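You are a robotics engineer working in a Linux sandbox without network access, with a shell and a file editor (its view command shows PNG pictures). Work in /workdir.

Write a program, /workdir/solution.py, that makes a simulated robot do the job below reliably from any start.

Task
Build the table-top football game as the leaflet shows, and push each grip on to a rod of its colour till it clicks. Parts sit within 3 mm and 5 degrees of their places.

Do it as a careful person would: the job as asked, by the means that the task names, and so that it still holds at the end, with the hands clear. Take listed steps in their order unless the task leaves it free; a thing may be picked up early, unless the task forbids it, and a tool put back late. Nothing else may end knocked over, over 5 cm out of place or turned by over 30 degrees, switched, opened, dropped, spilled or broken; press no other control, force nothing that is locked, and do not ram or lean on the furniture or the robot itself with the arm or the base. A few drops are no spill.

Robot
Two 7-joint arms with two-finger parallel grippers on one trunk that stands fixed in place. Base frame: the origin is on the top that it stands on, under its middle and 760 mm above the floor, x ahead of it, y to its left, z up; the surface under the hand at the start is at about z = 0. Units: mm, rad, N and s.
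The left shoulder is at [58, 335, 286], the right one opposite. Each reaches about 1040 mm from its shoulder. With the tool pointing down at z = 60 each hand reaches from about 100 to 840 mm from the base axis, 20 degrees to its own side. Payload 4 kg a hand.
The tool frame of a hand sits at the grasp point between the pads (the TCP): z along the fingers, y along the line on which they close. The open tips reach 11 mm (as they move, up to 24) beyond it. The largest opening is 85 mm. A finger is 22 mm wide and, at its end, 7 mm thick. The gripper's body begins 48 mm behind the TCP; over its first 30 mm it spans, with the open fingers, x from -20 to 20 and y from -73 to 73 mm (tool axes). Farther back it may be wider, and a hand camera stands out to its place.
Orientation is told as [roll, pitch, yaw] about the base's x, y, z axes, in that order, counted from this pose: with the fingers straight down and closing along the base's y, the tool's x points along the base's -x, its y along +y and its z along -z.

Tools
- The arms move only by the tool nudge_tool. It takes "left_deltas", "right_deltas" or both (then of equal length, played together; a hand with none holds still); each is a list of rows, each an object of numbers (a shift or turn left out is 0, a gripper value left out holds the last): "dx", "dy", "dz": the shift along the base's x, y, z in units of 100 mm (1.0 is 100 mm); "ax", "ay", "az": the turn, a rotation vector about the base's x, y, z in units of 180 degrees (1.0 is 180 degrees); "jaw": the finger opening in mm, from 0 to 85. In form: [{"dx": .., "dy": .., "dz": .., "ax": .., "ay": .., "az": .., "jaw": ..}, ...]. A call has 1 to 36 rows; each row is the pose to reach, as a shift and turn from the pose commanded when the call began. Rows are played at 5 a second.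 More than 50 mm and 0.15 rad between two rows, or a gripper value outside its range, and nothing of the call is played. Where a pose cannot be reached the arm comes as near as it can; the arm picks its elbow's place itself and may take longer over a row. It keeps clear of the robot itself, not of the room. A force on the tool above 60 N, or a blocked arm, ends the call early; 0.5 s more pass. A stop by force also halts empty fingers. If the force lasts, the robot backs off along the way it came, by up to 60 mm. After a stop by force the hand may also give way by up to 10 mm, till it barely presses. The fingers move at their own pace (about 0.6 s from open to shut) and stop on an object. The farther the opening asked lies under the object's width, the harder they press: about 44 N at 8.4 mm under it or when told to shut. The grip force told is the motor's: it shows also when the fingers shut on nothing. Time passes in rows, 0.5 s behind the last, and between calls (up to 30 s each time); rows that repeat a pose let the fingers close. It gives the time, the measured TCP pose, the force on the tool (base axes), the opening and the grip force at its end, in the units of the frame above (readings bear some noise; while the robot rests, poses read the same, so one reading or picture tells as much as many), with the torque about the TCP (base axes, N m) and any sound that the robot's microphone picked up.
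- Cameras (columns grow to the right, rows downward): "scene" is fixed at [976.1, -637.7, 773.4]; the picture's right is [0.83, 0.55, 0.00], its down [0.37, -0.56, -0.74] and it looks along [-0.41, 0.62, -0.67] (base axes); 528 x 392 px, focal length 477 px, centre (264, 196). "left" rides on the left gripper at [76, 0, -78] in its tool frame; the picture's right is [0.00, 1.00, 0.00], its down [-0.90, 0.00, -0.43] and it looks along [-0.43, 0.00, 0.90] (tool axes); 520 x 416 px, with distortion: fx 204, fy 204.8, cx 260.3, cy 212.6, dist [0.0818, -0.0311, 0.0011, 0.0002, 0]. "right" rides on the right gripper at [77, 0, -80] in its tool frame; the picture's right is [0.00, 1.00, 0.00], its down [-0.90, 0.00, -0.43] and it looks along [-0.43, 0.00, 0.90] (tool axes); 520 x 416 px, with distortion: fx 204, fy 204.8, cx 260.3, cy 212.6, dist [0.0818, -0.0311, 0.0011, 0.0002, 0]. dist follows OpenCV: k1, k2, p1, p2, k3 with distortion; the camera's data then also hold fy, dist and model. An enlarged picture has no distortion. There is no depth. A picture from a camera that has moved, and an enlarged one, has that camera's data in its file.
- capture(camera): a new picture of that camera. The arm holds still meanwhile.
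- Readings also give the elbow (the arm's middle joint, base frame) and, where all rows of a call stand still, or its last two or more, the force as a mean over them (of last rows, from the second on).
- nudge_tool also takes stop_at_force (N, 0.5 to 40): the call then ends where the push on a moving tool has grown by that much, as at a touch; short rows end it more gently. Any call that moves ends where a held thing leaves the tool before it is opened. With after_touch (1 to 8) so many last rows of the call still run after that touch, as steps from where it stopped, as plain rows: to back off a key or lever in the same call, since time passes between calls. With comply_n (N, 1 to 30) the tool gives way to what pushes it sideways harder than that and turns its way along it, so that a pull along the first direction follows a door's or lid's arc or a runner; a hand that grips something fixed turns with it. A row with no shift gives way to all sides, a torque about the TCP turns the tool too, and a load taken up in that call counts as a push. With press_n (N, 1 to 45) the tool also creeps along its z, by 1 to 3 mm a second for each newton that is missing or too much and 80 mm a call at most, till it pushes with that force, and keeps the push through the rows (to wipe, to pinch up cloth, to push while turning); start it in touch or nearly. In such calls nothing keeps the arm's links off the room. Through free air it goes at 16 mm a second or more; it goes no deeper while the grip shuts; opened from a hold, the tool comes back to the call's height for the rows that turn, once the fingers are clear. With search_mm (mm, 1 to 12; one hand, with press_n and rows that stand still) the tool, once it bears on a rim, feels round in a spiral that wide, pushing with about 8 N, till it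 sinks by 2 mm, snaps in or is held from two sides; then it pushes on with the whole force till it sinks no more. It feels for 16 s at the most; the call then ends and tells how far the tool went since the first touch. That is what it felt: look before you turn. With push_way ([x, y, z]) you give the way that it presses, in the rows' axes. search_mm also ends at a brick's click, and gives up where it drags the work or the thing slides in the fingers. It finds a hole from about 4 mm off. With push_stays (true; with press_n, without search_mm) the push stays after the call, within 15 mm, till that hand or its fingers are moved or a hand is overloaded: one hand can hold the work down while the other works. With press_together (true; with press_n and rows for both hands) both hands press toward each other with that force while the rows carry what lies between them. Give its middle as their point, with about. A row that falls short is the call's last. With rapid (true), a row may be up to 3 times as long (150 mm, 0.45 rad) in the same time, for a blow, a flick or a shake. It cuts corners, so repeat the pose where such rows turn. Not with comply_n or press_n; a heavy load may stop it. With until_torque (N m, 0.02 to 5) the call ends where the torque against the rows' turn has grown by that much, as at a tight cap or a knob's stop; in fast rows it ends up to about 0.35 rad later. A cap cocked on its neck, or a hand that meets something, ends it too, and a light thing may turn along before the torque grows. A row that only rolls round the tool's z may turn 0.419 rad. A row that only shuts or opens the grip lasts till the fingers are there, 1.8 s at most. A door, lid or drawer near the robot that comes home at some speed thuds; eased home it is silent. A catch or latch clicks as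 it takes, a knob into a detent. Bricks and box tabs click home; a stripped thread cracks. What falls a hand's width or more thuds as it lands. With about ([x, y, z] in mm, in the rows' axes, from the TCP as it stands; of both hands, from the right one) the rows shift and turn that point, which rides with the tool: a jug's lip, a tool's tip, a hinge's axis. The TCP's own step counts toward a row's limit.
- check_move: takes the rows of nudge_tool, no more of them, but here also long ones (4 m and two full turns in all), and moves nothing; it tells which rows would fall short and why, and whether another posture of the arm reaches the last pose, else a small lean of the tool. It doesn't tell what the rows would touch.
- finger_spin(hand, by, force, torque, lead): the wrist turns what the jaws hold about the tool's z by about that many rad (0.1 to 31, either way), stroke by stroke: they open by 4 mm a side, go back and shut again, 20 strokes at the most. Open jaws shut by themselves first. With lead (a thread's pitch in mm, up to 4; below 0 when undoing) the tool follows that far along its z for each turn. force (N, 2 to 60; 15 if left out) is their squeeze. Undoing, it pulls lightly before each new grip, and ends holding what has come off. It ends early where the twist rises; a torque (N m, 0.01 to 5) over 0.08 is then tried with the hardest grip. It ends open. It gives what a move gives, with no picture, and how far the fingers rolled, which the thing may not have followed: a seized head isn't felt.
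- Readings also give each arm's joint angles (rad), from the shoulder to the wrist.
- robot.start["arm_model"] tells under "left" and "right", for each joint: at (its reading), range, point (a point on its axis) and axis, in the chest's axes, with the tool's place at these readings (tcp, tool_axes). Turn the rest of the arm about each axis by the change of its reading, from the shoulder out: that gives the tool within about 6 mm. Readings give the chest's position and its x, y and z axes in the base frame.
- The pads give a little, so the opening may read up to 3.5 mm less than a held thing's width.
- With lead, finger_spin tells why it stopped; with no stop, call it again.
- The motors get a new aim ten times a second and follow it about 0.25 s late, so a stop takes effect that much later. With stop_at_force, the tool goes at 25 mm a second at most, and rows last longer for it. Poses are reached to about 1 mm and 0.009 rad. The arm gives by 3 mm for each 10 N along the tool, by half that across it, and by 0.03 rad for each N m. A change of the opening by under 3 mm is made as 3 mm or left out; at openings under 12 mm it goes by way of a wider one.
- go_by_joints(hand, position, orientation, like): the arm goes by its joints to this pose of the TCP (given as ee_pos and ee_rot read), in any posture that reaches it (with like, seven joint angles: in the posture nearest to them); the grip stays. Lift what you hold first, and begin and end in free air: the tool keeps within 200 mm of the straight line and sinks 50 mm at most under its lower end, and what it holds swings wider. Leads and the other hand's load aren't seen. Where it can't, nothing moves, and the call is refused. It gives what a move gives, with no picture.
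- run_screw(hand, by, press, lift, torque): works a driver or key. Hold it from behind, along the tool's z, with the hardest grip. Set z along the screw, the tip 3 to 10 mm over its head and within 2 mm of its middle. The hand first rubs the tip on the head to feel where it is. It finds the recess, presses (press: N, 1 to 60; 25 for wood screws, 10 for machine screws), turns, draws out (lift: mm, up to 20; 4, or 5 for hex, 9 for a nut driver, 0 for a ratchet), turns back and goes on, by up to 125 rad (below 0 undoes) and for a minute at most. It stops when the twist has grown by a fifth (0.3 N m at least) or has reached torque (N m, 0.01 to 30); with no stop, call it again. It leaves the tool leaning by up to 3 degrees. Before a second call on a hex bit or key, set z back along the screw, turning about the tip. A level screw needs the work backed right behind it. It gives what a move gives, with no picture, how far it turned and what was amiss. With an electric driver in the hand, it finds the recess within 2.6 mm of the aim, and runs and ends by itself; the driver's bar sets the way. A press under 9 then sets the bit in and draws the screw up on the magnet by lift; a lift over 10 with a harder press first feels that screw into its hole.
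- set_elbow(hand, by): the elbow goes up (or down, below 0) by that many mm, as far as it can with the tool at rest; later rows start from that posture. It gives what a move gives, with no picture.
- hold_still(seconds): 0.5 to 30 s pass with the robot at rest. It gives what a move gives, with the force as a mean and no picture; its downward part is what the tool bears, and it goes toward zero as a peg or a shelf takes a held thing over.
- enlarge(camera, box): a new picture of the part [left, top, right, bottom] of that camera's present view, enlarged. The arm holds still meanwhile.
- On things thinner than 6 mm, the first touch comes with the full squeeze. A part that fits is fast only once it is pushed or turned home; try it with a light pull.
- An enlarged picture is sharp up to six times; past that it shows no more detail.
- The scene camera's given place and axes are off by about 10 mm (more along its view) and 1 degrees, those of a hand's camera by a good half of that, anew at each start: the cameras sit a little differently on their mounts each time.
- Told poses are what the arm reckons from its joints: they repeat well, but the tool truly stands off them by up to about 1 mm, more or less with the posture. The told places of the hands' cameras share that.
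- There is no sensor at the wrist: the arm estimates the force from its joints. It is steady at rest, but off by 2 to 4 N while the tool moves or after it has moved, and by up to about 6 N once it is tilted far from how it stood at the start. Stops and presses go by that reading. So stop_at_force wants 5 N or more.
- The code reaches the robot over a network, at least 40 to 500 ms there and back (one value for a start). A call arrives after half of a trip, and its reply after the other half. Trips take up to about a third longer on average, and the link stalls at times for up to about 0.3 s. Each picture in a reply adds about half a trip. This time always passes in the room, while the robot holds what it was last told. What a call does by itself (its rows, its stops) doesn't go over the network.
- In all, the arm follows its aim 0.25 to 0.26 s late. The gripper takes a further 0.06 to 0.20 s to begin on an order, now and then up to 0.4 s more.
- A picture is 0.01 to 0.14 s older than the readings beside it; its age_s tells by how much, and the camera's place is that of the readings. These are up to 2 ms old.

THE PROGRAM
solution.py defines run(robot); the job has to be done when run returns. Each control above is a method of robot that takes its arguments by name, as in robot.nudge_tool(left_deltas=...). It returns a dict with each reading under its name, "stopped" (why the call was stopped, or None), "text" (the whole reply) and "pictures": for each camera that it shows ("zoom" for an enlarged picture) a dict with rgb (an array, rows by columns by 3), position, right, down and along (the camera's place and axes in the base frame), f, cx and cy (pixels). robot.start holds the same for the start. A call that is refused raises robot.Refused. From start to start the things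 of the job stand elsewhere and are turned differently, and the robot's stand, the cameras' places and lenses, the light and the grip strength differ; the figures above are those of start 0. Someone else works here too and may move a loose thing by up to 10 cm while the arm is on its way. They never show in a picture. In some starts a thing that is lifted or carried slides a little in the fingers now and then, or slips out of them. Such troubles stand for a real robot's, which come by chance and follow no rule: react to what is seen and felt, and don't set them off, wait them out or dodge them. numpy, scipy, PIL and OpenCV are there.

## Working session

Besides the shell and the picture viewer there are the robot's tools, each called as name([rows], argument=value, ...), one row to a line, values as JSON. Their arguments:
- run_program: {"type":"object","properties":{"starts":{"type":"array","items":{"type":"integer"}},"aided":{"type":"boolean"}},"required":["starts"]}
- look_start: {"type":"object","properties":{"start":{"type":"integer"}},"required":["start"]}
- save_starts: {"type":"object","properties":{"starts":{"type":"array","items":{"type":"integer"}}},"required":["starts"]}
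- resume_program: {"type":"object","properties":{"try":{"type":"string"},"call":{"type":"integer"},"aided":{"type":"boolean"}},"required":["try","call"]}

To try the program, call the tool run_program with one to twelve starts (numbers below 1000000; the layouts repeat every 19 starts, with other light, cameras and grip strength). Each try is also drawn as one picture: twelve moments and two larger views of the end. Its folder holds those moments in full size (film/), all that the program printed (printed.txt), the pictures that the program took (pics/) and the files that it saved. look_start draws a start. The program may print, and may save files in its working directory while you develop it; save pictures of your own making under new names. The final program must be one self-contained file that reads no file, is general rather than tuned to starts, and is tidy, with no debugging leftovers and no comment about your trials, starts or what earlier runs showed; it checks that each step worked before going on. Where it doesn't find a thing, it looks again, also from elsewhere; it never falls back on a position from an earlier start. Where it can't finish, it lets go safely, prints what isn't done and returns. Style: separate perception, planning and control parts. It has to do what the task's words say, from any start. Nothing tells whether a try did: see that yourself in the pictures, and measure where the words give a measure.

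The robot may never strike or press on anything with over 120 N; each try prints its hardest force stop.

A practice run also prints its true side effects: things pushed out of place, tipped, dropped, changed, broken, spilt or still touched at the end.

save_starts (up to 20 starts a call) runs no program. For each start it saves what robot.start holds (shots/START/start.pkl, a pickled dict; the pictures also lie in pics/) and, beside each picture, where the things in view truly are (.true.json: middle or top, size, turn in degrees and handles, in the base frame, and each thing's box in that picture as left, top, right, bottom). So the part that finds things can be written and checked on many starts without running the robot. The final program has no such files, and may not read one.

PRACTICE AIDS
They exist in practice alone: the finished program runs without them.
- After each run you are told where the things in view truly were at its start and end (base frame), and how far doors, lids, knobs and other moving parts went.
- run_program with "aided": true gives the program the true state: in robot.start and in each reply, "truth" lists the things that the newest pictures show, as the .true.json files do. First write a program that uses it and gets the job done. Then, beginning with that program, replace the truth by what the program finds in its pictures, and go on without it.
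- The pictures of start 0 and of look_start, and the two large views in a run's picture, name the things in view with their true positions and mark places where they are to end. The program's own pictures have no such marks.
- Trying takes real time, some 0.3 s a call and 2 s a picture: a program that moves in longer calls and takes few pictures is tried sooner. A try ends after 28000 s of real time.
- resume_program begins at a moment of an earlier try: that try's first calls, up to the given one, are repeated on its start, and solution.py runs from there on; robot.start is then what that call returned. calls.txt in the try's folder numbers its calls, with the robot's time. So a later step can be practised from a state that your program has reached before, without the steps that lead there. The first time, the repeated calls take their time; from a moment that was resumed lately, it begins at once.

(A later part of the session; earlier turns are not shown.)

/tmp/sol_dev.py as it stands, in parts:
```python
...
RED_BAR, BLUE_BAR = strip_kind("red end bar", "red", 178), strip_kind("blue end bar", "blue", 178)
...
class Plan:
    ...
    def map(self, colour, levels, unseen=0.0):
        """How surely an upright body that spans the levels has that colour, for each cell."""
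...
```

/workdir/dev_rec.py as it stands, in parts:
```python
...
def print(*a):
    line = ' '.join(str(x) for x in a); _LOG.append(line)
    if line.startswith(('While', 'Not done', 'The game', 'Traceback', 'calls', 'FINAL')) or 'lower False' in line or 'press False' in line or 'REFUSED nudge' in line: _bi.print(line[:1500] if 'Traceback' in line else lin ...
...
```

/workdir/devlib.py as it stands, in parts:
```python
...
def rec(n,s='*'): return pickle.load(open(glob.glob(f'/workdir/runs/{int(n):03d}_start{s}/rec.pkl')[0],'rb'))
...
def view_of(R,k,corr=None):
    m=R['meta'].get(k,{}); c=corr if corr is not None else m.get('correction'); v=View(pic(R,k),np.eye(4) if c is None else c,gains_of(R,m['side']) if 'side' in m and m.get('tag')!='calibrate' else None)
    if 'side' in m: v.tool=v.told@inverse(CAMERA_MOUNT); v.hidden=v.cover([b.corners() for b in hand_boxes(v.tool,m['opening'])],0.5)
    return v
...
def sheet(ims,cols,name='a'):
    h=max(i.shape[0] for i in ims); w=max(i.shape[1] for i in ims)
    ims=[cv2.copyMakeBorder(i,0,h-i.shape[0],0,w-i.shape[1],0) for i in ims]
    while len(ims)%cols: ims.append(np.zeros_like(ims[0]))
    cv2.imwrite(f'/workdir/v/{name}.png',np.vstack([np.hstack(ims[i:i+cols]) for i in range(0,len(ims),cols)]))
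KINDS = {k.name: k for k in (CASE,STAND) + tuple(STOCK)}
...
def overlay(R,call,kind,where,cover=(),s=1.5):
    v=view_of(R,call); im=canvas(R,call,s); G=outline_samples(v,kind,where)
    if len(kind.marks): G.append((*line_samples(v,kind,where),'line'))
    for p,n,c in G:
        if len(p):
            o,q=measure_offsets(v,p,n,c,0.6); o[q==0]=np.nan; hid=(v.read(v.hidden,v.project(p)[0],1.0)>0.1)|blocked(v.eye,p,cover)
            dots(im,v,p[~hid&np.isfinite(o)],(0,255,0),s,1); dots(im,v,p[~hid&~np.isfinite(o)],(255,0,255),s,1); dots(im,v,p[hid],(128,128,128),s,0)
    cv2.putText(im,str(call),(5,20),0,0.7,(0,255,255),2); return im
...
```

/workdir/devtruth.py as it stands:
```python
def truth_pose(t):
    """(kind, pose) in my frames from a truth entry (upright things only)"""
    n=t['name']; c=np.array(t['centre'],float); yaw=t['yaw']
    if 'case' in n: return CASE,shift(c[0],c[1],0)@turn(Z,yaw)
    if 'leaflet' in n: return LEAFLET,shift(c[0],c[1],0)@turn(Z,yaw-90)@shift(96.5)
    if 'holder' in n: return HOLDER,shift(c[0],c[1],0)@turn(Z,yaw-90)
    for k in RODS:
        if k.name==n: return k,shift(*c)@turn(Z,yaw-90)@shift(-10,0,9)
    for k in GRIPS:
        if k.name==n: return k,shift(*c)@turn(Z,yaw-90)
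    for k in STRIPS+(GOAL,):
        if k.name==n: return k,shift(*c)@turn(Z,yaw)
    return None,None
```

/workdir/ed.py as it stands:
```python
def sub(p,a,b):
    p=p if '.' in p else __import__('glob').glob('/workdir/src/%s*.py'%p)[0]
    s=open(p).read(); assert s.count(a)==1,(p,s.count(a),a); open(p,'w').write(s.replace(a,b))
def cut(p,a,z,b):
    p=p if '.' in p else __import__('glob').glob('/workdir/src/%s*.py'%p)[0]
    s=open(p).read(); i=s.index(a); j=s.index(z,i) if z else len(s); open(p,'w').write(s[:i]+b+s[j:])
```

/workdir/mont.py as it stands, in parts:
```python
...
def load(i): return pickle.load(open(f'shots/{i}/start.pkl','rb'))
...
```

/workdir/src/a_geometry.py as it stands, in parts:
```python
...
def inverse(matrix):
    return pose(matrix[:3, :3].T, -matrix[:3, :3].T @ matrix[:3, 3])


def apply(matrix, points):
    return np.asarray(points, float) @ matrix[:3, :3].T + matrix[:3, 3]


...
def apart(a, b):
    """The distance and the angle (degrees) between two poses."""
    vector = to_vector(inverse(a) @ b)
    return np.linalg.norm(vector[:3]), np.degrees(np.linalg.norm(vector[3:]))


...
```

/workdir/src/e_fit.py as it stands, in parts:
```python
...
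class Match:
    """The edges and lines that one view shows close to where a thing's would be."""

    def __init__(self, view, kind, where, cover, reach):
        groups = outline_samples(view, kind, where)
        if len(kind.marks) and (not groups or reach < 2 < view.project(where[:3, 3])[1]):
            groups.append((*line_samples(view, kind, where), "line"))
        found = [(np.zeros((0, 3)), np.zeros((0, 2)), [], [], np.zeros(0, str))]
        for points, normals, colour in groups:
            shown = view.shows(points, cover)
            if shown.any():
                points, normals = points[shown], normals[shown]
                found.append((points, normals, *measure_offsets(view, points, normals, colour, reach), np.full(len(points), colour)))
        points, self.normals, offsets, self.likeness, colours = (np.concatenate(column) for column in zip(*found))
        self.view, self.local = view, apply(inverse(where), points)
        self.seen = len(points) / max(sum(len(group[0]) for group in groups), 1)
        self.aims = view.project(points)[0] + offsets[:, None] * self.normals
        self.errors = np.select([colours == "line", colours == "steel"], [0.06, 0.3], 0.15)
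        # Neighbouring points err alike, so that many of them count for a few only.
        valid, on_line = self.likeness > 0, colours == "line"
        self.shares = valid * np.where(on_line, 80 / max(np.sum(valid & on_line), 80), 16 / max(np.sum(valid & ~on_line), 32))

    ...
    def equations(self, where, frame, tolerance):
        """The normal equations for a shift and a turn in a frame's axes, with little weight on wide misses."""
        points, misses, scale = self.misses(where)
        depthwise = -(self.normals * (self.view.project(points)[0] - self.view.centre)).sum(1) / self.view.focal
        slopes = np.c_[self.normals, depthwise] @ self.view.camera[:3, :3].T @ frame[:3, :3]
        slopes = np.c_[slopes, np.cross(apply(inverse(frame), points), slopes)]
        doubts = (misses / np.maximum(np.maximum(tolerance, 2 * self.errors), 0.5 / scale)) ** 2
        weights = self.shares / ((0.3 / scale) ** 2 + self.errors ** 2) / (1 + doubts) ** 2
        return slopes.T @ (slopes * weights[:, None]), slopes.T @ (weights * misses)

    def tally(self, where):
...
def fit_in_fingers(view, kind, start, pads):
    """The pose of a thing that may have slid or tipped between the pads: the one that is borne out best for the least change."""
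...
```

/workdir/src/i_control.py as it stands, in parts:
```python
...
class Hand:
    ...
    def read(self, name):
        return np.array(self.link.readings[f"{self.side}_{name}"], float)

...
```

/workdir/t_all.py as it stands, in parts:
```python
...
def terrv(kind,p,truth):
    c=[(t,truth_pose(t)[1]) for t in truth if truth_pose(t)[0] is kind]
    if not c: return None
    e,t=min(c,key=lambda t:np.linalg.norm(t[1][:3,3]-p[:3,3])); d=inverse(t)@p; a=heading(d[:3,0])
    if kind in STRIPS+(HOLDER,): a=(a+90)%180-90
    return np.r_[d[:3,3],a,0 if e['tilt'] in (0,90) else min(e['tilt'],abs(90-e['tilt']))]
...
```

run_program(starts=[57,63,64,65,66,67,68,71], aided=true)

```text
start 57: the program ran to its end; ended at 898 s after 476 calls; force stops 0; side effects: none; picture: runs/033_start57/film.png
truly, at the start (base frame, mm): football game case middle [525.0, 25.0, 41.0], turned 90.0 degrees; red defence rod middle [443.0, -338.0, 34.0], turned 96.0 degrees; blue attack rod middle [414.0, -251.0, 34.0], turned -84.0 degrees; red attack rod middle [447.0, -383.0, 34.0], turned 96.0 degrees; blue defence rod middle [418.0, -296.0, 34.0], turned -84.0 degrees; goal middle [334.0, 385.0, 21.0], turned 104.0 degrees; side rail middle [684.0, 91.0, 6.0], turned -74.0 degrees; red end bar middle [599.0, 367.0, 6.0], turned 174.0 degrees; goal middle [438.0, 404.0, 21.0], turned 79.0 degrees; side rail middle [530.0, 311.0, 6.0], turned 178.0 degrees; blue end bar middle [607.0, 428.0, 6.0], turned -171.0 degrees; red grip middle [700.0, -101.0, 8.0], turned 97.0 degrees; blue grip middle [403.0, -161.0, 8.0], turned -83.0 degrees; red grip middle [668.0, -196.0, 8.0], turned 80.0 degrees; blue grip middle [371.0, -40.0, 8.0], turned -79.0 degrees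; football game leaflet middle [235.0, 35.0, 133.0], turned 89.0 degrees
truly, at the end (base frame, mm): football game case middle [525.0, 25.0, 41.0], turned 90.0 degrees; red defence rod middle [535.0, -65.0, 40.0], turned 90.0 degrees; blue attack rod middle [515.0, -4.0, 40.0], turned -90.0 degrees; red attack rod middle [535.0, 55.0, 40.0], turned 90.0 degrees; blue defence rod middle [514.0, 116.0, 40.0], turned -90.0 degrees; goal middle [524.0, 178.0, 33.0], turned 90.0 degrees; side rail middle [445.0, 26.0, 60.0], turned -90.0 degrees; red end bar middle [524.0, -118.0, 72.0], turned -180.0 degrees; goal middle [525.0, -127.0, 33.0], turned -90.0 degrees; side rail middle [605.0, 26.0, 60.0], turned 90.0 degrees; blue end bar middle [524.0, 168.0, 72.0], turned -180.0 degrees; red grip middle [652.0, -65.0, 49.0], turned 90.0 degrees; blue grip middle [397.0, 116.0, 49.0], turned -90.0 degrees; red grip middle [652.0, 54.0, 49.0], turned 90.0 degrees; blue grip middle [398.0, -4.0, 49.0], turned -90.0 degrees
  lower False [-0.27 -0.31 53.83] [ 0.2 -0.1 -1. ]
  lower False [-0.12  0.49 54.44] [-1.  -0.9  0.9]
The game is built.
calls 476 cpu 132

start 63: the program ran to its end; ended at 2101 s after 867 calls; force stops 0; side effects: none; picture: runs/033_start63/film.png
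truly, at the start (base frame, mm): football game case middle [575.0, 25.0, 41.0], turned 90.0 degrees; red defence rod middle [475.0, -333.0, 34.0], turned 85.0 degrees; blue attack rod middle [463.0, -242.0, 34.0], turned -95.0 degrees; red attack rod middle [470.0, -378.0, 34.0], turned 85.0 degrees; blue defence rod middle [459.0, -286.0, 34.0], turned -95.0 degrees; goal middle [484.0, 351.0, 21.0], turned 106.0 degrees; side rail middle [747.0, 113.0, 6.0], turned -98.0 degrees; red end bar middle [675.0, 379.0, 6.0], turned 179.0 degrees; goal middle [376.0, 362.0, 21.0], turned 106.0 degrees; side rail middle [484.0, 286.0, 6.0], turned 177.0 degrees; blue end bar middle [664.0, 445.0, 6.0], turned 170.0 degrees; red grip middle [733.0, -93.0, 8.0], turned 61.0 degrees; blue grip middle [421.0, -43.0, 8.0], turned -63.0 degrees; red grip middle [706.0, -203.0, 8.0], turned 60.0 degrees; blue grip middle [425.0, -101.0, 8.0], turned -64.0 degrees; football game leaflet middle [271.0, 25.0, 133.0], turned 90.0 degrees
truly, at the end (base frame, mm): football game case middle [575.0, 26.0, 41.0], turned 90.0 degrees; red defence rod middle [585.0, -64.0, 40.0], turned 90.0 degrees; blue attack rod middle [565.0, -4.0, 40.0], turned -90.0 degrees; red attack rod middle [585.0, 56.0, 40.0], turned 89.0 degrees; blue defence rod middle [566.0, 116.0, 40.0], turned -90.0 degrees; goal middle [574.0, -127.0, 33.0], turned -91.0 degrees; side rail middle [495.0, 26.0, 60.0], turned -90.0 degrees; red end bar middle [574.0, -117.0, 72.0], turned 180.0 degrees; goal middle [576.0, 179.0, 33.0], turned 90.0 degrees; side rail middle [655.0, 25.0, 60.0], turned -90.0 degrees; blue end bar middle [575.0, 169.0, 72.0], turned 180.0 degrees; red grip middle [702.0, -65.0,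 49.0], turned 90.0 degrees; blue grip middle [449.0, 117.0, 49.0], turned -90.0 degrees; red grip middle [702.0, 54.0, 49.0], turned 89.0 degrees; blue grip middle [448.0, -3.0, 49.0], turned -90.0 degrees
While fitting the goal: the left hand did not get to [ 574. -142.  111.]: stopped in row 4
While fitting the goal: the right hand did not get to [575. -13. 153.]: stopped in row 10 
While gathering fallen parts: the goal does not sit in the fingers as it should.
The game is built.
calls 867 cpu 464

start 64: the program ran to its end; ended at 1361 s after 631 calls; force stops 0; side effects: none; picture: runs/033_start64/film.png
truly, at the start (base frame, mm): football game case middle [625.0, 25.0, 41.0], turned 90.0 degrees; red defence rod middle [666.0, -333.0, 34.0], turned 83.0 degrees; blue attack rod middle [656.0, -242.0, 34.0], turned -97.0 degrees; red attack rod middle [660.0, -378.0, 34.0], turned 83.0 degrees; blue defence rod middle [651.0, -286.0, 34.0], turned -97.0 degrees; goal middle [495.0, 352.0, 21.0], turned 89.0 degrees; side rail middle [599.0, 252.0, 6.0], turned 178.0 degrees; red end bar middle [702.0, 343.0, 6.0], turned -179.0 degrees; goal middle [479.0, 433.0, 21.0], turned 120.0 degrees; side rail middle [638.0, 302.0, 6.0], turned -177.0 degrees; blue end bar middle [728.0, 425.0, 6.0], turned 158.0 degrees; red grip middle [770.0, -92.0, 8.0], turned 120.0 degrees; blue grip middle [380.0, -131.0, 8.0], turned -67.0 degrees; red grip middle [791.0, -163.0, 8.0], turned 52.0 degrees; blue grip middle [474.0, -62.0, 8.0], turned -87.0 degrees; football game leaflet middle [330.0, 118.0, 133.0], turned 91.0 degrees
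truly, at the end (base frame, mm): football game case middle [625.0, 25.0, 41.0], turned 90.0 degrees; red defence rod middle [635.0, -65.0, 40.0], turned 90.0 degrees; blue attack rod middle [616.0, -5.0, 40.0], turned -90.0 degrees; red attack rod middle [636.0, 55.0, 40.0], turned 90.0 degrees; blue defence rod middle [614.0, 115.0, 40.0], turned -90.0 degrees; goal middle [625.0, 178.0, 33.0], turned 90.0 degrees; side rail middle [705.0, 25.0, 60.0], turned -90.0 degrees; red end bar middle [624.0, -118.0, 72.0], turned 180.0 degrees; goal middle [625.0, -128.0, 33.0], turned -90.0 degrees; side rail middle [545.0, 24.0, 60.0], turned -90.0 degrees; blue end bar middle [625.0, 168.0, 72.0], turned 180.0 degrees; red grip middle [752.0, -65.0, 49.0], turned 90.0 degrees; blue grip middle [499.0, -5.0, 49.0], turned -90.0 degrees; red grip middle [753.0, 55.0, 49.0], turned 90.0 degrees; blue grip middle [497.0, 116.0, 49.0], turned -90.0 degrees
While fitting the goal: the fingers did not get hold of the goal.
  lower False [-0.7   0.07 39.56] [-1.9  2.6 -3.4]
While pushing a grip on to the blue attack rod: the left hand has no clear way to [ 294. -
The game is built.
calls 631 cpu 211

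start 65: the program ran to its end; ended at 879 s after 434 calls; force stops 0; side effects: none; picture: runs/033_start65/film.png
truly, at the start (base frame, mm): football game case middle [525.0, 25.0, 41.0], turned 90.0 degrees; red defence rod middle [560.0, -323.0, 34.0], turned 82.0 degrees; blue attack rod middle [553.0, -231.0, 34.0], turned -98.0 degrees; red attack rod middle [554.0, -368.0, 34.0], turned 82.0 degrees; blue defence rod middle [547.0, -276.0, 34.0], turned -98.0 degrees; goal middle [332.0, 323.0, 21.0], turned 101.0 degrees; side rail middle [503.0, 256.0, 6.0], turned -179.0 degrees; red end bar middle [623.0, 371.0, 6.0], turned -175.0 degrees; goal middle [383.0, 442.0, 21.0], turned 74.0 degrees; side rail middle [547.0, 305.0, 6.0], turned 175.0 degrees; blue end bar middle [606.0, 444.0, 6.0], turned 177.0 degrees; red grip middle [688.0, -24.0, 8.0], turned 91.0 degrees; blue grip middle [388.0, -167.0, 8.0], turned -78.0 degrees; red grip middle [695.0, -170.0, 8.0], turned 111.0 degrees; blue grip middle [401.0, -109.0, 8.0], turned -116.0 degrees; rod holder middle [553.0, -300.0, 23.0], turned 82.0 degrees
truly, at the end (base frame, mm): football game case middle [525.0, 24.0, 41.0], turned 90.0 degrees; red defence rod middle [535.0, -66.0, 40.0], turned 90.0 degrees; blue attack rod middle [514.0, -6.0, 40.0], turned -90.0 degrees; red attack rod middle [535.0, 54.0, 40.0], turned 90.0 degrees; blue defence rod middle [515.0, 115.0, 40.0], turned -90.0 degrees; goal middle [526.0, 177.0, 33.0], turned 90.0 degrees; side rail middle [445.0, 24.0, 60.0], turned 90.0 degrees; red end bar middle [525.0, -118.0, 72.0], turned 180.0 degrees; goal middle [524.0, -128.0, 33.0], turned -90.0 degrees; side rail middle [605.0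, 24.0, 60.0], turned 90.0 degrees; blue end bar middle [526.0, 168.0, 72.0], turned 180.0 degrees; red grip middle [652.0, -66.0, 49.0], turned 90.0 degrees; blue grip middle [398.0, 115.0, 49.0], turned -90.0 degrees; red grip middle [652.0, 53.0, 49.0], turned 90.0 degrees; blue grip middle [397.0, -5.0, 49.0], turned -90.0 degrees
The game is built.
calls 434 cpu 113

start 66: the program ran to its end; ended at 1170 s after 562 calls; force stops 0; side effects: none; picture: runs/033_start66/film.png
truly, at the start (base frame, mm): football game case middle [475.0, 25.0, 41.0], turned 90.0 degrees; red defence rod middle [423.0, -317.0, 34.0], turned 89.0 degrees; blue attack rod middle [404.0, -227.0, 34.0], turned -91.0 degrees; red attack rod middle [422.0, -362.0, 34.0], turned 89.0 degrees; blue defence rod middle [403.0, -272.0, 34.0], turned -91.0 degrees; goal middle [270.0, 366.0, 21.0], turned 94.0 degrees; side rail middle [519.0, 252.0, 6.0], turned 180.0 degrees; red end bar middle [546.0, 366.0, 6.0], turned 179.0 degrees; goal middle [318.0, 425.0, 21.0], turned 93.0 degrees; side rail middle [430.0, 311.0, 6.0], turned -178.0 degrees; blue end bar middle [564.0, 420.0, 6.0], turned -168.0 degrees; red grip middle [620.0, -112.0, 8.0], turned 104.0 degrees; blue grip middle [340.0, -158.0, 8.0], turned -74.0 degrees; red grip middle [604.0, -187.0, 8.0], turned 110.0 degrees; blue grip middle [346.0, -99.0, 8.0], turned -89.0 degrees; rod holder middle [413.0, -295.0, 23.0], turned 89.0 degrees
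truly, at the end (base frame, mm): football game case middle [475.0, 25.0, 41.0], turned 90.0 degrees; red defence rod middle [486.0, -65.0, 40.0], turned 90.0 degrees; blue attack rod middle [465.0, -5.0, 40.0], turned -90.0 degrees; red attack rod middle [485.0, 55.0, 40.0], turned 90.0 degrees; blue defence rod middle [465.0, 116.0, 40.0], turned -90.0 degrees; goal middle [476.0, 178.0, 33.0], turned 90.0 degrees; side rail middle [555.0, 25.0, 60.0], turned 90.0 degrees; red end bar middle [475.0, -118.0, 72.0], turned 180.0 degrees; goal middle [475.0, -128.0, 33.0], turned -90.0 degrees; side rail middle [395.0, 26.0, 60.0], turned 90.0 degrees; blue end bar middle [475.0, 168.0, 72.0], turned 180.0 degrees; red grip middle [603.0, -66.0, 49.0], turned 90.0 degrees; blue grip middle [348.0, -4.0, 49.0], turned -90.0 degrees; red grip middle [602.0, 55.0, 49.0], turned 90.0 degrees; blue grip middle [348.0, 116.0, 49.0], turned -90.0 degrees
While fitting the goal: the fingers did not get hold of the goal.
The game is built.
calls 562 cpu 188

start 67: the program ran to its end; ended at 871 s after 431 calls; force stops 0; side effects: none; picture: runs/033_start67/film.png
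truly, at the start (base frame, mm): football game case middle [525.0, 25.0, 41.0], turned 90.0 degrees; red defence rod middle [512.0, -333.0, 34.0], turned 73.0 degrees; blue attack rod middle [520.0, -242.0, 34.0], turned -107.0 degrees; red attack rod middle [499.0, -377.0, 34.0], turned 73.0 degrees; blue defence rod middle [506.0, -285.0, 34.0], turned -107.0 degrees; goal middle [323.0, 378.0, 21.0], turned 67.0 degrees; side rail middle [511.0, 258.0, 6.0], turned -178.0 degrees; red end bar middle [619.0, 369.0, 6.0], turned 180.0 degrees; goal middle [420.0, 426.0, 21.0], turned 86.0 degrees; side rail middle [561.0, 314.0, 6.0], turned -177.0 degrees; blue end bar middle [597.0, 429.0, 6.0], turned 177.0 degrees; red grip middle [685.0, -28.0, 8.0], turned 93.0 degrees; blue grip middle [370.0, -169.0, 8.0], turned -93.0 degrees; red grip middle [692.0, -146.0, 8.0], turned 53.0 degrees; blue grip middle [373.0, -39.0, 8.0], turned -103.0 degrees; football game leaflet middle [221.0, 25.0, 133.0], turned 90.0 degrees
truly, at the end (base frame, mm): football game case middle [525.0, 25.0, 41.0], turned 90.0 degrees; red defence rod middle [535.0, -65.0, 40.0], turned 90.0 degrees; blue attack rod middle [515.0, -5.0, 40.0], turned -90.0 degrees; red attack rod middle [534.0, 56.0, 40.0], turned 90.0 degrees; blue defence rod middle [516.0, 115.0, 40.0], turned -90.0 degrees; goal middle [526.0, 178.0, 33.0], turned 90.0 degrees; side rail middle [445.0, 25.0, 60.0], turned 90.0 degrees; red end bar middle [525.0, -117.0, 72.0], turned -180.0 degrees; goal middle [525.0, -128.0, 33.0], turned -90.0 degrees; side rail middle [605.0, 26.0, 60.0], turned 90.0 degrees; blue end bar middle [524.0, 169.0, 72.0], turned 180.0 degrees; red grip middle [652.0, -66.0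, 49.0], turned 90.0 degrees; blue grip middle [398.0, -5.0, 49.0], turned -90.0 degrees; red grip middle [651.0, 55.0, 49.0], turned 90.0 degrees; blue grip middle [399.0, 115.0, 49.0], turned -90.0 degrees
The game is built.
calls 431 cpu 122

start 68: the program ran to its end; ended at 952 s after 474 calls; force stops 0; side effects: none; picture: runs/033_start68/film.png
truly, at the start (base frame, mm): football game case middle [575.0, 25.0, 41.0], turned 90.0 degrees; red defence rod middle [681.0, -333.0, 34.0], turned 91.0 degrees; blue attack rod middle [659.0, -244.0, 34.0], turned -89.0 degrees; red attack rod middle [682.0, -378.0, 34.0], turned 91.0 degrees; blue defence rod middle [660.0, -288.0, 34.0], turned -89.0 degrees; goal middle [494.0, 372.0, 21.0], turned 90.0 degrees; side rail middle [550.0, 230.0, 6.0], turned -179.0 degrees; red end bar middle [645.0, 366.0, 6.0], turned 178.0 degrees; goal middle [510.0, 438.0, 21.0], turned 110.0 degrees; side rail middle [564.0, 311.0, 6.0], turned -175.0 degrees; blue end bar middle [660.0, 440.0, 6.0], turned -172.0 degrees; red grip middle [717.0, -90.0, 8.0], turned 97.0 degrees; blue grip middle [411.0, -85.0, 8.0], turned -96.0 degrees; red grip middle [740.0, -143.0, 8.0], turned 80.0 degrees; blue grip middle [427.0, -120.0, 8.0], turned -90.0 degrees; football game leaflet middle [274.0, 33.0, 133.0], turned 90.0 degrees
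truly, at the end (base frame, mm): football game case middle [575.0, 25.0, 41.0], turned 90.0 degrees; red defence rod middle [585.0, -65.0, 40.0], turned 90.0 degrees; blue attack rod middle [564.0, -5.0, 40.0], turned -90.0 degrees; red attack rod middle [585.0, 55.0, 40.0], turned 90.0 degrees; blue defence rod middle [565.0, 115.0, 40.0], turned -90.0 degrees; goal middle [575.0, -128.0, 33.0], turned -90.0 degrees; side rail middle [495.0, 26.0, 60.0], turned 90.0 degrees; red end bar middle [575.0, -118.0, 72.0], turned 180.0 degrees; goal middle [575.0, 178.0, 33.0], turned 90.0 degrees; side rail middle [655.0, 25.0, 60.0], turned -90.0 degrees; blue end bar middle [575.0, 168.0, 72.0], turned -180.0 degrees; red grip middle [702.0, -66.0, 49.0], turned 90.0 degrees; blue grip middle [448.0, 115.0, 49.0], turned -90.0 degrees; red grip middle [702.0, 55.0, 49.0], turned 90.0 degrees; blue grip middle [447.0, -5.0, 49.0], turned -90.0 degrees
  lower False [ 1.13  0.65 19.91] [-1.1  1.2 -0.9]
The game is built.
calls 474 cpu 125

start 71: the program ran to its end; ended at 1761 s after 776 calls; force stops 0; side effects: none; picture: runs/033_start71/film.png
truly, at the start (base frame, mm): football game case middle [525.0, -25.0, 41.0], turned 90.0 degrees; red defence rod middle [436.0, -367.0, 34.0], turned 90.0 degrees; blue attack rod middle [416.0, -277.0, 34.0], turned -90.0 degrees; red attack rod middle [436.0, -412.0, 34.0], turned 90.0 degrees; blue defence rod middle [416.0, -322.0, 34.0], turned -90.0 degrees; goal middle [298.0, 260.0, 21.0], turned 55.0 degrees; side rail middle [571.0, 190.0, 6.0], turned 176.0 degrees; red end bar middle [615.0, 324.0, 6.0], turned 179.0 degrees; goal middle [387.0, 352.0, 21.0], turned 80.0 degrees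; side rail middle [564.0, 248.0, 6.0], turned -179.0 degrees; blue end bar middle [605.0, 396.0, 6.0], turned -176.0 degrees; red grip middle [663.0, -139.0, 8.0], turned 104.0 degrees; blue grip middle [392.0, -103.0, 8.0], turned -88.0 degrees; red grip middle [694.0, -221.0, 8.0], turned 90.0 degrees; blue grip middle [368.0, -159.0, 8.0], turned -100.0 degrees; football game leaflet middle [229.0, -18.0, 133.0], turned 90.0 degrees
truly, at the end (base frame, mm): football game case middle [525.0, -26.0, 41.0], turned 90.0 degrees; red defence rod middle [536.0, -116.0, 40.0], turned 90.0 degrees; blue attack rod middle [515.0, -56.0, 40.0], turned -90.0 degrees; red attack rod middle [534.0, 3.0, 40.0], turned 90.0 degrees; blue defence rod middle [516.0, 64.0, 40.0], turned -90.0 degrees; goal middle [526.0, -179.0, 33.0], turned -90.0 degrees; side rail middle [606.0, -27.0, 60.0], turned -90.0 degrees; red end bar middle [526.0, -169.0, 72.0], turned 180.0 degrees; goal middle [525.0, 127.0, 33.0], turned 90.0 degrees; side rail middle [446.0, -26.0, 60.0], turned 90.0 degrees; blue end bar middle [526.0, 117.0, 72.0], turned 180.0 degrees; red grip middle [651.0, 3.0, 49.0], turned 90.0 degrees; blue grip middle [398.0, -56.0, 49.0], turned -90.0 degrees; red grip middle [653.0, -116.0, 49.0], turned 90.0 degrees; blue grip middle [399.0, 64.0, 49.0], turned -90.0 degrees
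While fitting the goal: the fingers did not get hold of the goal.
  lower False [ 1.57 -0.38 28.63] [-0.1 -0.2 -1.4]
  lower False [ 0.46  0.07 28.37] [-0.1 -0.5 -0.6]
  lower False [-0.01  0.05 28.64] [-0.7  0.  -0.8]
  lower False [ 0.47  0.23 27.99] [-1.3 -1.8 -1. ]
While fitting the red end bar: the red end bar does not go down into its place.
  lower False [ 0.97 -0.55 27.52] [-1.8 -1.1 -0.4]
  lower False [-0.72  0.32 28.25] [-0.9  0.3 -0.5]
  lower False [ 1.54 -0.25 27.74] [-0.5 -1.  -0.7]
  lower False [ 0.64 -0.1  28.33] [-0.8 -0.7 -1. ]
While fitting the red end bar: the red end bar does not go down into its place.
  lower False [-0.15 -0.85 27.55] [-1.6 -1.8 -0.7]
  lower False [ 0.03 -0.38 28.11] [-1.  -0.8  0.1]
  lower False [-0.04 -0.86 28.05] [-1.3 -1.  -0.4]
  lower False [-0.52  0.74 27.71] [-1.  -1.9 -0.4]
While fitting the red end bar: the red end bar does not go down into its place.
While pushing a grip on to the red attack rod: the red attack rod is not in its notches.
The game is built.
calls 776 cpu 246
```

```bash
cd /workdir; grep -n "red end bar" runs/033_start71/log.txt | head -3; awk '/== fitting the blue end bar/{f=1} f' runs/033_start71/log.txt | grep -v "stock\|best_from" | head -n 75 | cut -c1-150
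```

```text
118:== fitting the red end bar call 309 t 770
119:  311 best_from    red end bar      s0.77 v1.00 d[ 0.2 -0.5 -0.3  0.  -0.  -0.1] err(-1.0 0.2 -0.4|0.4)
120:  311 best_from    red end bar      s0.77 v1.00 d[ 0.2 -0.5 -0.3  0.  -0.  -0.1] err(-1.0 0.2 -0.4|0.4)
== fitting the blue end bar call 291 t 738
  took left cost 0.1 lean 0 open +14 width 16.0 to [525. 118.  72.]
  299 check_case   case             s0.98 v0.76 d[-0.5 -0.7 -0.1  0.  -0.1 -0.1] err(-0.1 -0.9 -0.3|-0.2)
  301 check_load   blue end bar     s0.95 v0.83 d[-0.3 -0.4  0.3  0.  -0.1 -0. ] err(-0.3 0.6 -0.3|-0.2)
  304 check_load   blue end bar     s0.96 v0.83 d[-0.1 -0.   0.1  0.  -0.1 -0. ] err(-0.9 0.7 -0.7|-0.2)
  lower True [ 0.38 -0.43  0.04] [-0.4 -0.2  2.1]
  309 sits         blue end bar     s0.93 v0.83 d[ 0.5  0.   0.2  0.  -0.  -0. ] err(-0.7 0.0 -0.2|-0.3)
== fitting the red end bar call 309 t 770
  took left cost 0.6 lean 0 open +14 width 16.0 to [ 525. -169.   72.]
  316 check_case   case             s0.98 v0.81 d[ 0.2  0.1  0.2  0.1 -0.  -0. ] err(0.2 -0.7 -0.1|-0.2)
  318 check_load   red end bar      s0.91 v0.55 d[-1.4  0.  -1.9  0.   0.7  0.1] err(1.7 -0.1 -2.3|-0.3 tilt 1)
  321 check_load   red end bar      s0.93 v0.56 d[-0.9 -0.1 -0.6 -0.   0.3 -0.1] err(1.8 0.3 -3.1|-0.5)
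  lower False [ 1.57 -0.38 28.63] [-0.1 -0.2 -1.4]
  325 check_case   case             s0.98 v0.80 d[ 0.  -0.4 -0.   0.   0.  -0. ] err(0.2 -1.2 -0.1|-0.3)
  327 check_load   red end bar      s0.93 v0.57 d[-0.6  0.  -0.4 -0.   0.  -0. ] err(3.1 0.5 -2.9|-0.1)
  330 check_load   red end bar      s0.90 v0.57 d[-0.9  0.  -0.4  0.   0.1 -0. ] err(3.4 0.3 -3.7|-0.3)
   [331 nudge_tool] stopped in row 3 (left hand): the force on the tool changed by as much as was asked; the commanded pose now lies on the row's line
  lower False [ 0.46  0.07 28.37] [-0.1 -0.5 -0.6]
  334 check_case   case             s0.98 v0.81 d[-0.3  0.2 -0.  -0.   0.   0. ] err(-0.1 -0.9 -0.1|-0.2)
  336 check_load   red end bar      s0.93 v0.58 d[-0.1 -0.   0.   0.  -0.   0. ] err(3.8 -0.4 -3.5|-0.3 tilt 1)
  339 check_load   red end bar      s0.92 v0.57 d[-0.2 -0.  -0.1  0.   0.1  0. ] err(3.6 0.2 -3.8|-0.1)
   [340 nudge_tool] stopped in row 4 (left hand): the force on the tool changed by as much as was asked; the commanded pose now lies on the row's line
  lower False [-0.01  0.05 28.64] [-0.7  0.  -0.8]
  343 check_case   case             s0.98 v0.80 d[ 0.1 -0.1 -0.1 -0.  -0.   0. ] err(0.0 -1.0 -0.2|-0.2)
  345 check_load   red end bar      s0.92 v0.57 d[-0.1  0.   0.4  0.   0.1  0. ] err(4.0 -0.3 -3.9|-0.2)
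  348 check_load   red end bar      s0.91 v0.58 d[ 0.   0.1  0.2 -0.  -0.3  0.1] err(3.9 -0.1 -3.7|0.0)
   [349 nudge_tool] stopped in row 4 (left hand): the force on the tool changed by as much as was asked; the commanded pose now lies on the row's line
  lower False [ 0.47  0.23 27.99] [-1.3 -1.8 -1. ]
While fitting the red end bar: the red end bar does not go down into its place.
  352 check_load   red end bar      s0.96 v0.56 d[-0.2  0.   0.1  0.  -0.1 -0. ] err(3.0 -0.1 -4.3|0.3 tilt 1)
  lower True [ 0.65  0.43 -1.51] [-1.6 -1.  -0.4]
  364 refind_case  case             s0.99 v0.90 d[-0.4 -0.2 -0.4 -0.   0.1 -0.1] err(1.6 -1.2 -0.4|-0.1)
== fitting the red end bar call 382 t 915
  took left cost 0.6 lean 0 open +14 width 16.0 to [ 526. -167.   72.]
  389 check_case   case             s0.98 v0.77 d[-1.6  0.2  0.3  0.  -0.  -0.1] err(-0.0 -1.0 -0.1|-0.2)
  391 check_load   red end bar      s0.92 v0.55 d[ 1.4  0.1 -1.9 -0.  -0.8  0.1] err(0.7 -0.2 -2.9|0.0)
  394 check_load   red end bar      s0.92 v0.56 d[ 0.9  0.  -0.5  0.  -0.2 -0.1] err(1.9 0.3 -3.0|-0.1)
  lower False [ 0.97 -0.55 27.52] [-1.8 -1.1 -0.4]
  398 check_case   case             s0.98 v0.81 d[-0.   0.1  0.   0.  -0.  -0. ] err(-0.1 -1.0 -0.1|-0.2)
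  400 check_load   red end bar      s0.92 v0.56 d[ 0.4  0.  -0.3 -0.   0.  -0. ] err(2.1 0.6 -3.0|0.4 tilt 1)
  403 check_load   red end bar      s0.94 v0.57 d[ 0.7  0.  -0.3 -0.  -0.2 -0. ] err(3.6 0.3 -3.3|-0.5)
  lower False [-0.72  0.32 28.25] [-0.9  0.3 -0.5]
  407 check_case   case             s0.98 v0.74 d[ 0.3 -0.   0.  -0.1 -0.1  0. ] err(0.2 -1.0 -0.1|-0.2)
  409 check_load   red end bar      s0.93 v0.57 d[ 0.2 -0.  -0.2  0.  -0.1 -0. ] err(4.0 -0.2 -3.5|-0.4)
  412 check_load   red end bar      s0.90 v0.57 d[ 0.4 -0.1 -0.1 -0.  -0.1  0.1] err(3.1 0.3 -3.5|-0.1)
  lower False [ 1.54 -0.25 27.74] [-0.5 -1.  -0.7]
  416 check_case   case             s0.98 v0.80 d[-0.5  0.   0.   0.   0.1  0. ] err(-0.3 -1.0 -0.0|-0.2)
  418 check_load   red end bar      s0.94 v0.58 d[ 0.6  0.  -1.3  0.  -1.3 -0.1] err(4.1 -0.3 -3.7|-0.0 tilt 2)
  421 check_load   red end bar      s0.70 v0.60 d[ 0.2 -0.  -0.4 -0.   0.3 -0. ] err(4.0 -0.2 -4.6|0.3)
   [422 nudge_tool] stopped in row 4 (left hand): the force on the tool changed by as much as was asked; the commanded pose now lies on the row's line
  lower False [ 0.64 -0.1  28.33] [-0.8 -0.7 -1. ]
While fitting the red end bar: the red end bar does not go down into its place.
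  425 check_load   red end bar      s0.96 v0.59 d[-0.2 -0.1  0.5 -0.  -0.   0.1] err(4.0 0.3 -4.2|0.2)
  lower True [-0.09 -0.32 -1.55] [-1.8 -0.8  0.1]
  437 refind_case  case             s0.99 v0.89 d[-0.2 -0.3 -0.6 -0.   0.1 -1.1] err(1.9 -1.3 -0.6|-0.1)
== fitting the red end bar call 456 t 1070
  took left cost 0.6 lean 0 open +14 width 16.0 to [ 526. -167.   72.]
  463 check_case   case             s0.98 v0.78 d[-1.6  0.2  0.4  0.  -0.  -0.1] err(0.3 -1.1 -0.2|-0.2)
  465 check_load   red end bar      s0.93 v0.56 d[ 1.7  0.  -3.   0.  -0.6  0.1] err(1.9 0.3 -2.9|-0.1)
  468 check_load   red end bar      s0.93 v0.57 d[ 0.8  0.1 -0.2  0.  -0.1 -0. ] err(2.2 0.3 -3.3|-0.2)
  lower False [-0.15 -0.85 27.55] [-1.6 -1.8 -0.7]
  472 check_case   case             s0.98 v0.81 d[-0.3  0.   0.3 -0.  -0.  -0. ] err(-0.1 -1.0 0.1|-0.2)
  474 check_load   red end bar      s0.92 v0.58 d[ 1.1 -0.  -0.5  0.   0.1 -0. ] err(2.8 0.2 -4.1|-0.2)
  477 check_load   red end bar      s0.89 v0.57 d[ 0.3  0.   0.1 -0.   0.  -0. ] err(3.3 0.4 -3.9|-0.2)
   [478 nudge_tool] stopped in row 4 (left hand): the force on the tool changed by as much as was asked; the commanded pose now lies on the row's line
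  lower False [ 0.03 -0.38 28.11] [-1.  -0.8  0.1]
  481 check_case   case             s0.98 v0.80 d[-0.  -0.1 -0.3  0.1 -0.   0. ] err(-0.1 -1.1 -0.1|-0.2)
  483 check_load   red end bar      s0.94 v0.58 d[ 0.2  0.  -0.1  0.  -0.3 -0. ] err(4.1 -0.2 -3.5|-0.2 tilt 1)
  486 check_load   red end bar      s0.94 v0.56 d[ 0.1 -0.1  0.1 -0.   0.2  0.1] err(4.2 -0.2 -4.0|0.2)
   [487 nudge_tool] stopped in row 4 (left hand): the force on the tool changed by as much as was asked; the commanded pose now lies on the row's line
  lower False [-0.04 -0.86 28.05] [-1.3 -1.  -0.4]
  490 check_case   case             s0.98 v0.81 d[ 0.2  0.2  0.  -0.1 -0.  -0. ] err(0.1 -0.9 -0.1|-0.2)
  492 check_load   red end bar      s0.92 v0.57 d[ 0.7 -0.1 -0.5  0.   0.1  0.1] err(4.7 -0.2 -4.3|-0.4)
  495 check_load   red end bar      s0.91 v0.57 d[-0.   0.1  0.4 -0.   0.1 -0. ] err(4.6 0.5 -4.3|-0.4)
   [496 nudge_tool] stopped in row 3 (left hand): the force on the tool changed by as much as was asked; the commanded pose now lies on the row's line
```

```bash
cd /workdir && export OMP_NUM_THREADS=1 && cat > /tmp/a1.py <<'E'
exec(open('devlib.py').read())
R=rec(33,71)
F={f['call']:f for f in R['fits'] if f['who']=='check_load'}
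f=F[318]
sheet([overlay(R,318,RED_BAR,f['start'],s=1.6),overlay(R,345,RED_BAR,F[345]['pose'],s=1.6)],2)
E
python3 /tmp/a1.py;  awk '/call 456 t/{f=1} f' runs/033_start71/log.txt | grep -v "stock\|best_from" | sed -n 20,60p | cut -c1-150
```

```text
   [496 nudge_tool] stopped in row 3 (left hand): the force on the tool changed by as much as was asked; the commanded pose now lies on the row's line
  lower False [-0.52  0.74 27.71] [-1.  -1.9 -0.4]
While fitting the red end bar: the red end bar does not go down into its place.
  499 check_load   red end bar      s0.94 v0.57 d[ 0.  -0.1 -0.1 -0.  -0.  -0. ] err(3.8 0.1 -3.8|-0.1)
  lower True [-0.08  0.84 -2.42] [-1.3 -0.9 -0.2]
  511 refind_case  case             s0.99 v0.89 d[-0.3 -0.3 -0.5 -0.   0.1  0.9] err(1.7 -1.3 -0.5|-0.1)
== fitting the red end bar call 529 t 1221
  took left cost 0.6 lean 0 open +14 width 16.0 to [ 526. -167.   72.]
  536 check_case   case             s0.98 v0.77 d[-1.7  0.2  0.3 -0.  -0.  -0.1] err(-0.1 -1.1 -0.2|-0.2)
  538 check_load   red end bar      s0.92 v0.56 d[ 1.2  0.1 -2.4  0.  -0.7 -0.1] err(0.4 -0.3 -2.5|-0.1)
  541 check_load   red end bar      s0.94 v0.56 d[ 0.8 -0.  -0.7  0.  -0.1  0.1] err(2.0 0.7 -3.1|-0.1)
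  lower True [-0.47  0.45 -1.27] [-2.8 -1.4  0.1]
  546 sits         red end bar      s0.68 v0.84 d[ 0.2  0.2 -0.  -0.   0.   0. ] err(0.7 0.1 -0.0|-0.2)
== pushing a grip on to the red defence rod call 546 t 1258
  took right cost 0.5 lean 0 open +14 width 15.5 to [ 652. -117.   49.]
  559 check_case   case             s0.98 v0.56 d[ 1.5  0.4 -0.8 -0.1 -0.   0.2] err(1.4 -0.7 -1.0|-0.0)
  560 check_rod    red defence rod  s0.77 v0.66 d[ 2.6 -0.4 -0.1 -0.8 -0.  -0. ] err(-0.0 1.0 -1.0|-0.0)
  562 check_load   red grip         s0.92 v0.49 d[-0.8 -0.3  0.2 -0.   0.1 -0.1] err(-1.3 1.4 -0.0|-0.1)
  567 check_rod    red defence rod  s0.65 v0.71 d[ 0.  -1.8  0.  -0.7 -0.  -0.2] err(0.0 -0.3 -0.9|-0.3)
  570 check_rod    red defence rod  s0.92 v0.13 d[-0.8 -0.4 -0.1 -3.1  0.   0.1] err(-0.8 1.1 -1.0|0.1)
  571 check_load   red grip         s0.93 v0.50 d[-0.  -0.   0.  -0.   0.2 -0.1] err(-1.2 1.1 -0.6|-0.2)
   [582 nudge_tool] None | heard: snap
  press True 0 -0 -1 1 2 2 0 5 7 9 1
  585 check_rod    red defence rod  s0.80 v0.21 d[-2.6 -0.4  0.1  0.3 -0.   0. ] err(-0.3 1.0 -0.9|0.0)
== pushing a grip on to the red attack rod call 591 t 1350
  took left cost 1.1 lean 0 open +14 width 15.5 to [652.   6.  48.]
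  602 check_case   case             s0.98 v0.56 d[-1.   0.2  0.1 -0.   0.2 -0.2] err(0.4 -0.5 -0.9|-0.2)
  603 check_rod    red attack rod   s0.77 v0.58 d[ 4.1 -0.4 -0.   0.6  0.  -0.1] err(-0.5 0.2 -1.0|-0.2)
  605 check_load   red grip         s0.91 v0.48 d[-0.4  0.1  0.5  0.   0.1 -0.2] err(-1.0 0.4 -0.2|-0.3)
  610 check_rod    red attack rod   s0.66 v0.72 d[ 0.6  0.5 -0.  -0.1 -0.   0.1] err(0.1 1.1 -1.0|-0.1)
  613 check_rod    red attack rod   s0.61 v0.11 d[-0.6 -1.   0.  -1.4 -0.   0. ] err(-0.5 0.6 -1.0|-0.2)
  614 check_load   red grip         s0.91 v0.48 d[-0.2 -0.   0.3  0.   0.4  0. ] err(-0.7 -0.1 -0.2|-0.3)
   [627 nudge_tool] None | heard: snap
  press True 0 1 0 -0 -1 -1 -0 3 5 8 11 12 -0
  630 check_rod    red attack rod   s0.23 v0.21 d[-2.1 -1.   0.  -0.5  0.   0.1] err(3.4 0.6 -1.0|-0.1)
  630 check_rod    red attack rod   s0.22 v0.20 d[ 0.6 -1.1  0.  -0.4  0.   0.2] err(-5.9 0.5 -1.0|-0.0)
  630 check_rod    red attack rod   s0.24 v0.21 d[-1.2 -1.   0.  -2.3 -0.   0. ] err(8.3 0.6 -0.9|-0.2)
  630 check_rod    red attack rod   s0.23 v0.21 d[ -0.1  -1.1   0.1 -20.4  -0.    0. ] err(5.3 0.6 -1.3|-0.2)
  630 check_rod    red attack rod   s0.21 v0.21 d[  0.5  -0.9   0.  -18.4  -0.   -0. ] err(-6.1 0.8 -1.3|-0.2)
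  630 check_rod    red attack rod   s0.17 v0.22 d[ 2.8 -1.   0.   0.1  0.   0. ] err(12.2 0.6 -1.3|-0.2)
  630 check_rod    red attack rod   s0.23 v0.21 d[-2.7 -1.   0.  19.4 -0.   0. ] err(2.8 0.7 -0.6|-0.1)
```

View /workdir/v/a.png

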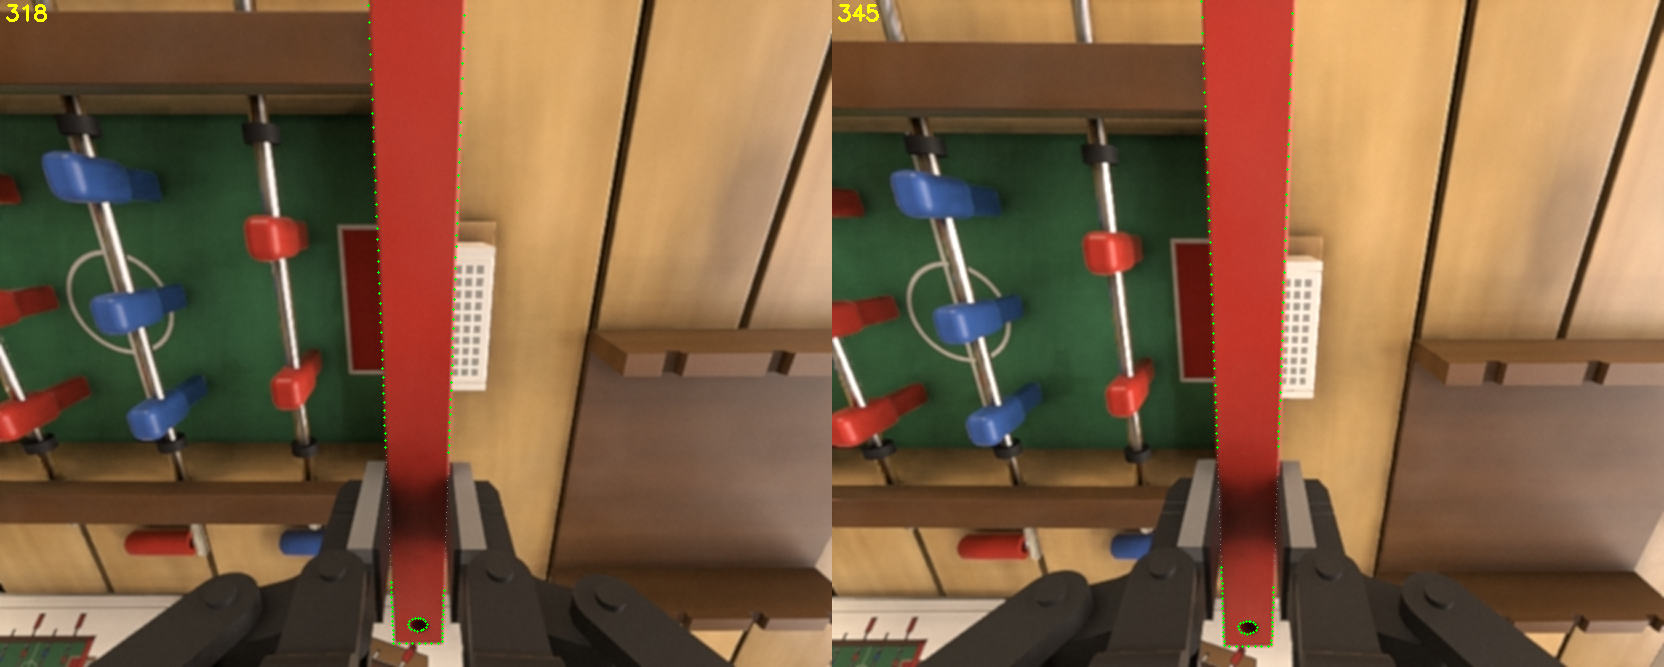

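```bash
cd /workdir && export OMP_NUM_THREADS=1 && python3 - <<'E'
exec(open('ed.py').read())
sub('e_fit','''        slopes = np.c_[slopes, np.cross(apply(inverse(frame), points), slopes)]
''','''        slopes = np.c_[slopes, np.cross(apply(inverse(frame), points), slopes), self.on_outline]
''')
sub('e_fit','''        return slopes.T @ (slopes * weights[:, None]), slopes.T @ (weights * misses)
''','''        normal = slopes.T @ (np.c_[slopes, misses] * weights[:, None])
        normal -= np.outer(normal[:, 6], normal[6]) / (normal[6, 6] + self.GROWTH ** -2)
        return normal[:6, :6], normal[:6, 7]
''')
sub('e_fit','''        self.errors = np.select(''','''        self.on_outline = ~np.isin(colours, ("line", "hole"))
        self.errors = np.select(''')
sub('e_fit','''    """The edges and lines that one view shows close to where a thing's would be."""
''','''    """The edges and lines that one view shows close to where a thing's would be."""

    GROWTH = 0.2  # how far blur and light may move a whole outline outward or inward
''')
E
cat > /tmp/b1.py <<'E'
exec(open('devlib.py').read())
exec(open('t_all.py').read().split('def job')[0].split('\n',2)[2])
VAR=[(1e-4,False),(0.1,False),(0.2,False),(0.2,True),(0.4,True)]
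def job(d):
    R=pickle.load(open(d,'rb')); out=[]; prev=None; seen=set()
    for f in R['fits']:
        if f['who']!='check_load' or f['call'] in seen: continue
        seen.add(f['call']); k=KINDS[f['kind']]
        v=view_of(R,f['call']); pads=f['leeway'][0]; T=R['log'][f['call']-1][2].get('truth',[])
        h0=inverse(v.tool)@f['start']
        if prev is None or max(apart(prev,h0))>0.01: H=[h0]*len(VAR); n=0
        prev=inverse(v.tool)@f['pose']; E=[]; n+=1
        for i,(g,anchor) in enumerate(VAR):
            Match.GROWTH=g; r=fit_in_fingers(v,k,v.tool@H[i],pads); new=inverse(v.tool)@r.pose
            if not anchor or max(np.divide(apart(H[i],new),(3,2)))>1: H=H[:i]+[new]+H[i+1:]
            e=terrv(k,r.pose,T); E.append(np.r_[e[:4],r.support] if e is not None else np.full(5,np.nan))
        out.append((d[6:-8],f['call'],k.name,n,np.array(E),h0))
    return out
if __name__=='__main__':
    with mp.Pool(2) as P: A=sum(P.map(job,sorted(d for d in glob.glob('runs/*/rec.pkl') if int(d[5:8]) in (23,25,29,31,33)),1),[])
    pickle.dump(A,open('v/b1.pkl','wb'))
    for key in ('rail','bar','grip','goal','rod'):
        E=np.array([a[4] for a in A if key in a[2]]); E=E[np.abs(E[:,0,0])<20]; print(key,len(E))
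        for i,v in enumerate(VAR): print('  ',v,'mean',E[:,i].mean(0),'rms',np.sqrt((E[:,i,:4]**2).mean(0)),'98%',np.percentile(np.abs(E[:,i,:3]),98,axis=0))
E
time python3 /tmp/b1.py
```

```text
Still running in the background as job /tmp/bash_jobs.1000/f58b3f2ca207 (pid 11767).
```

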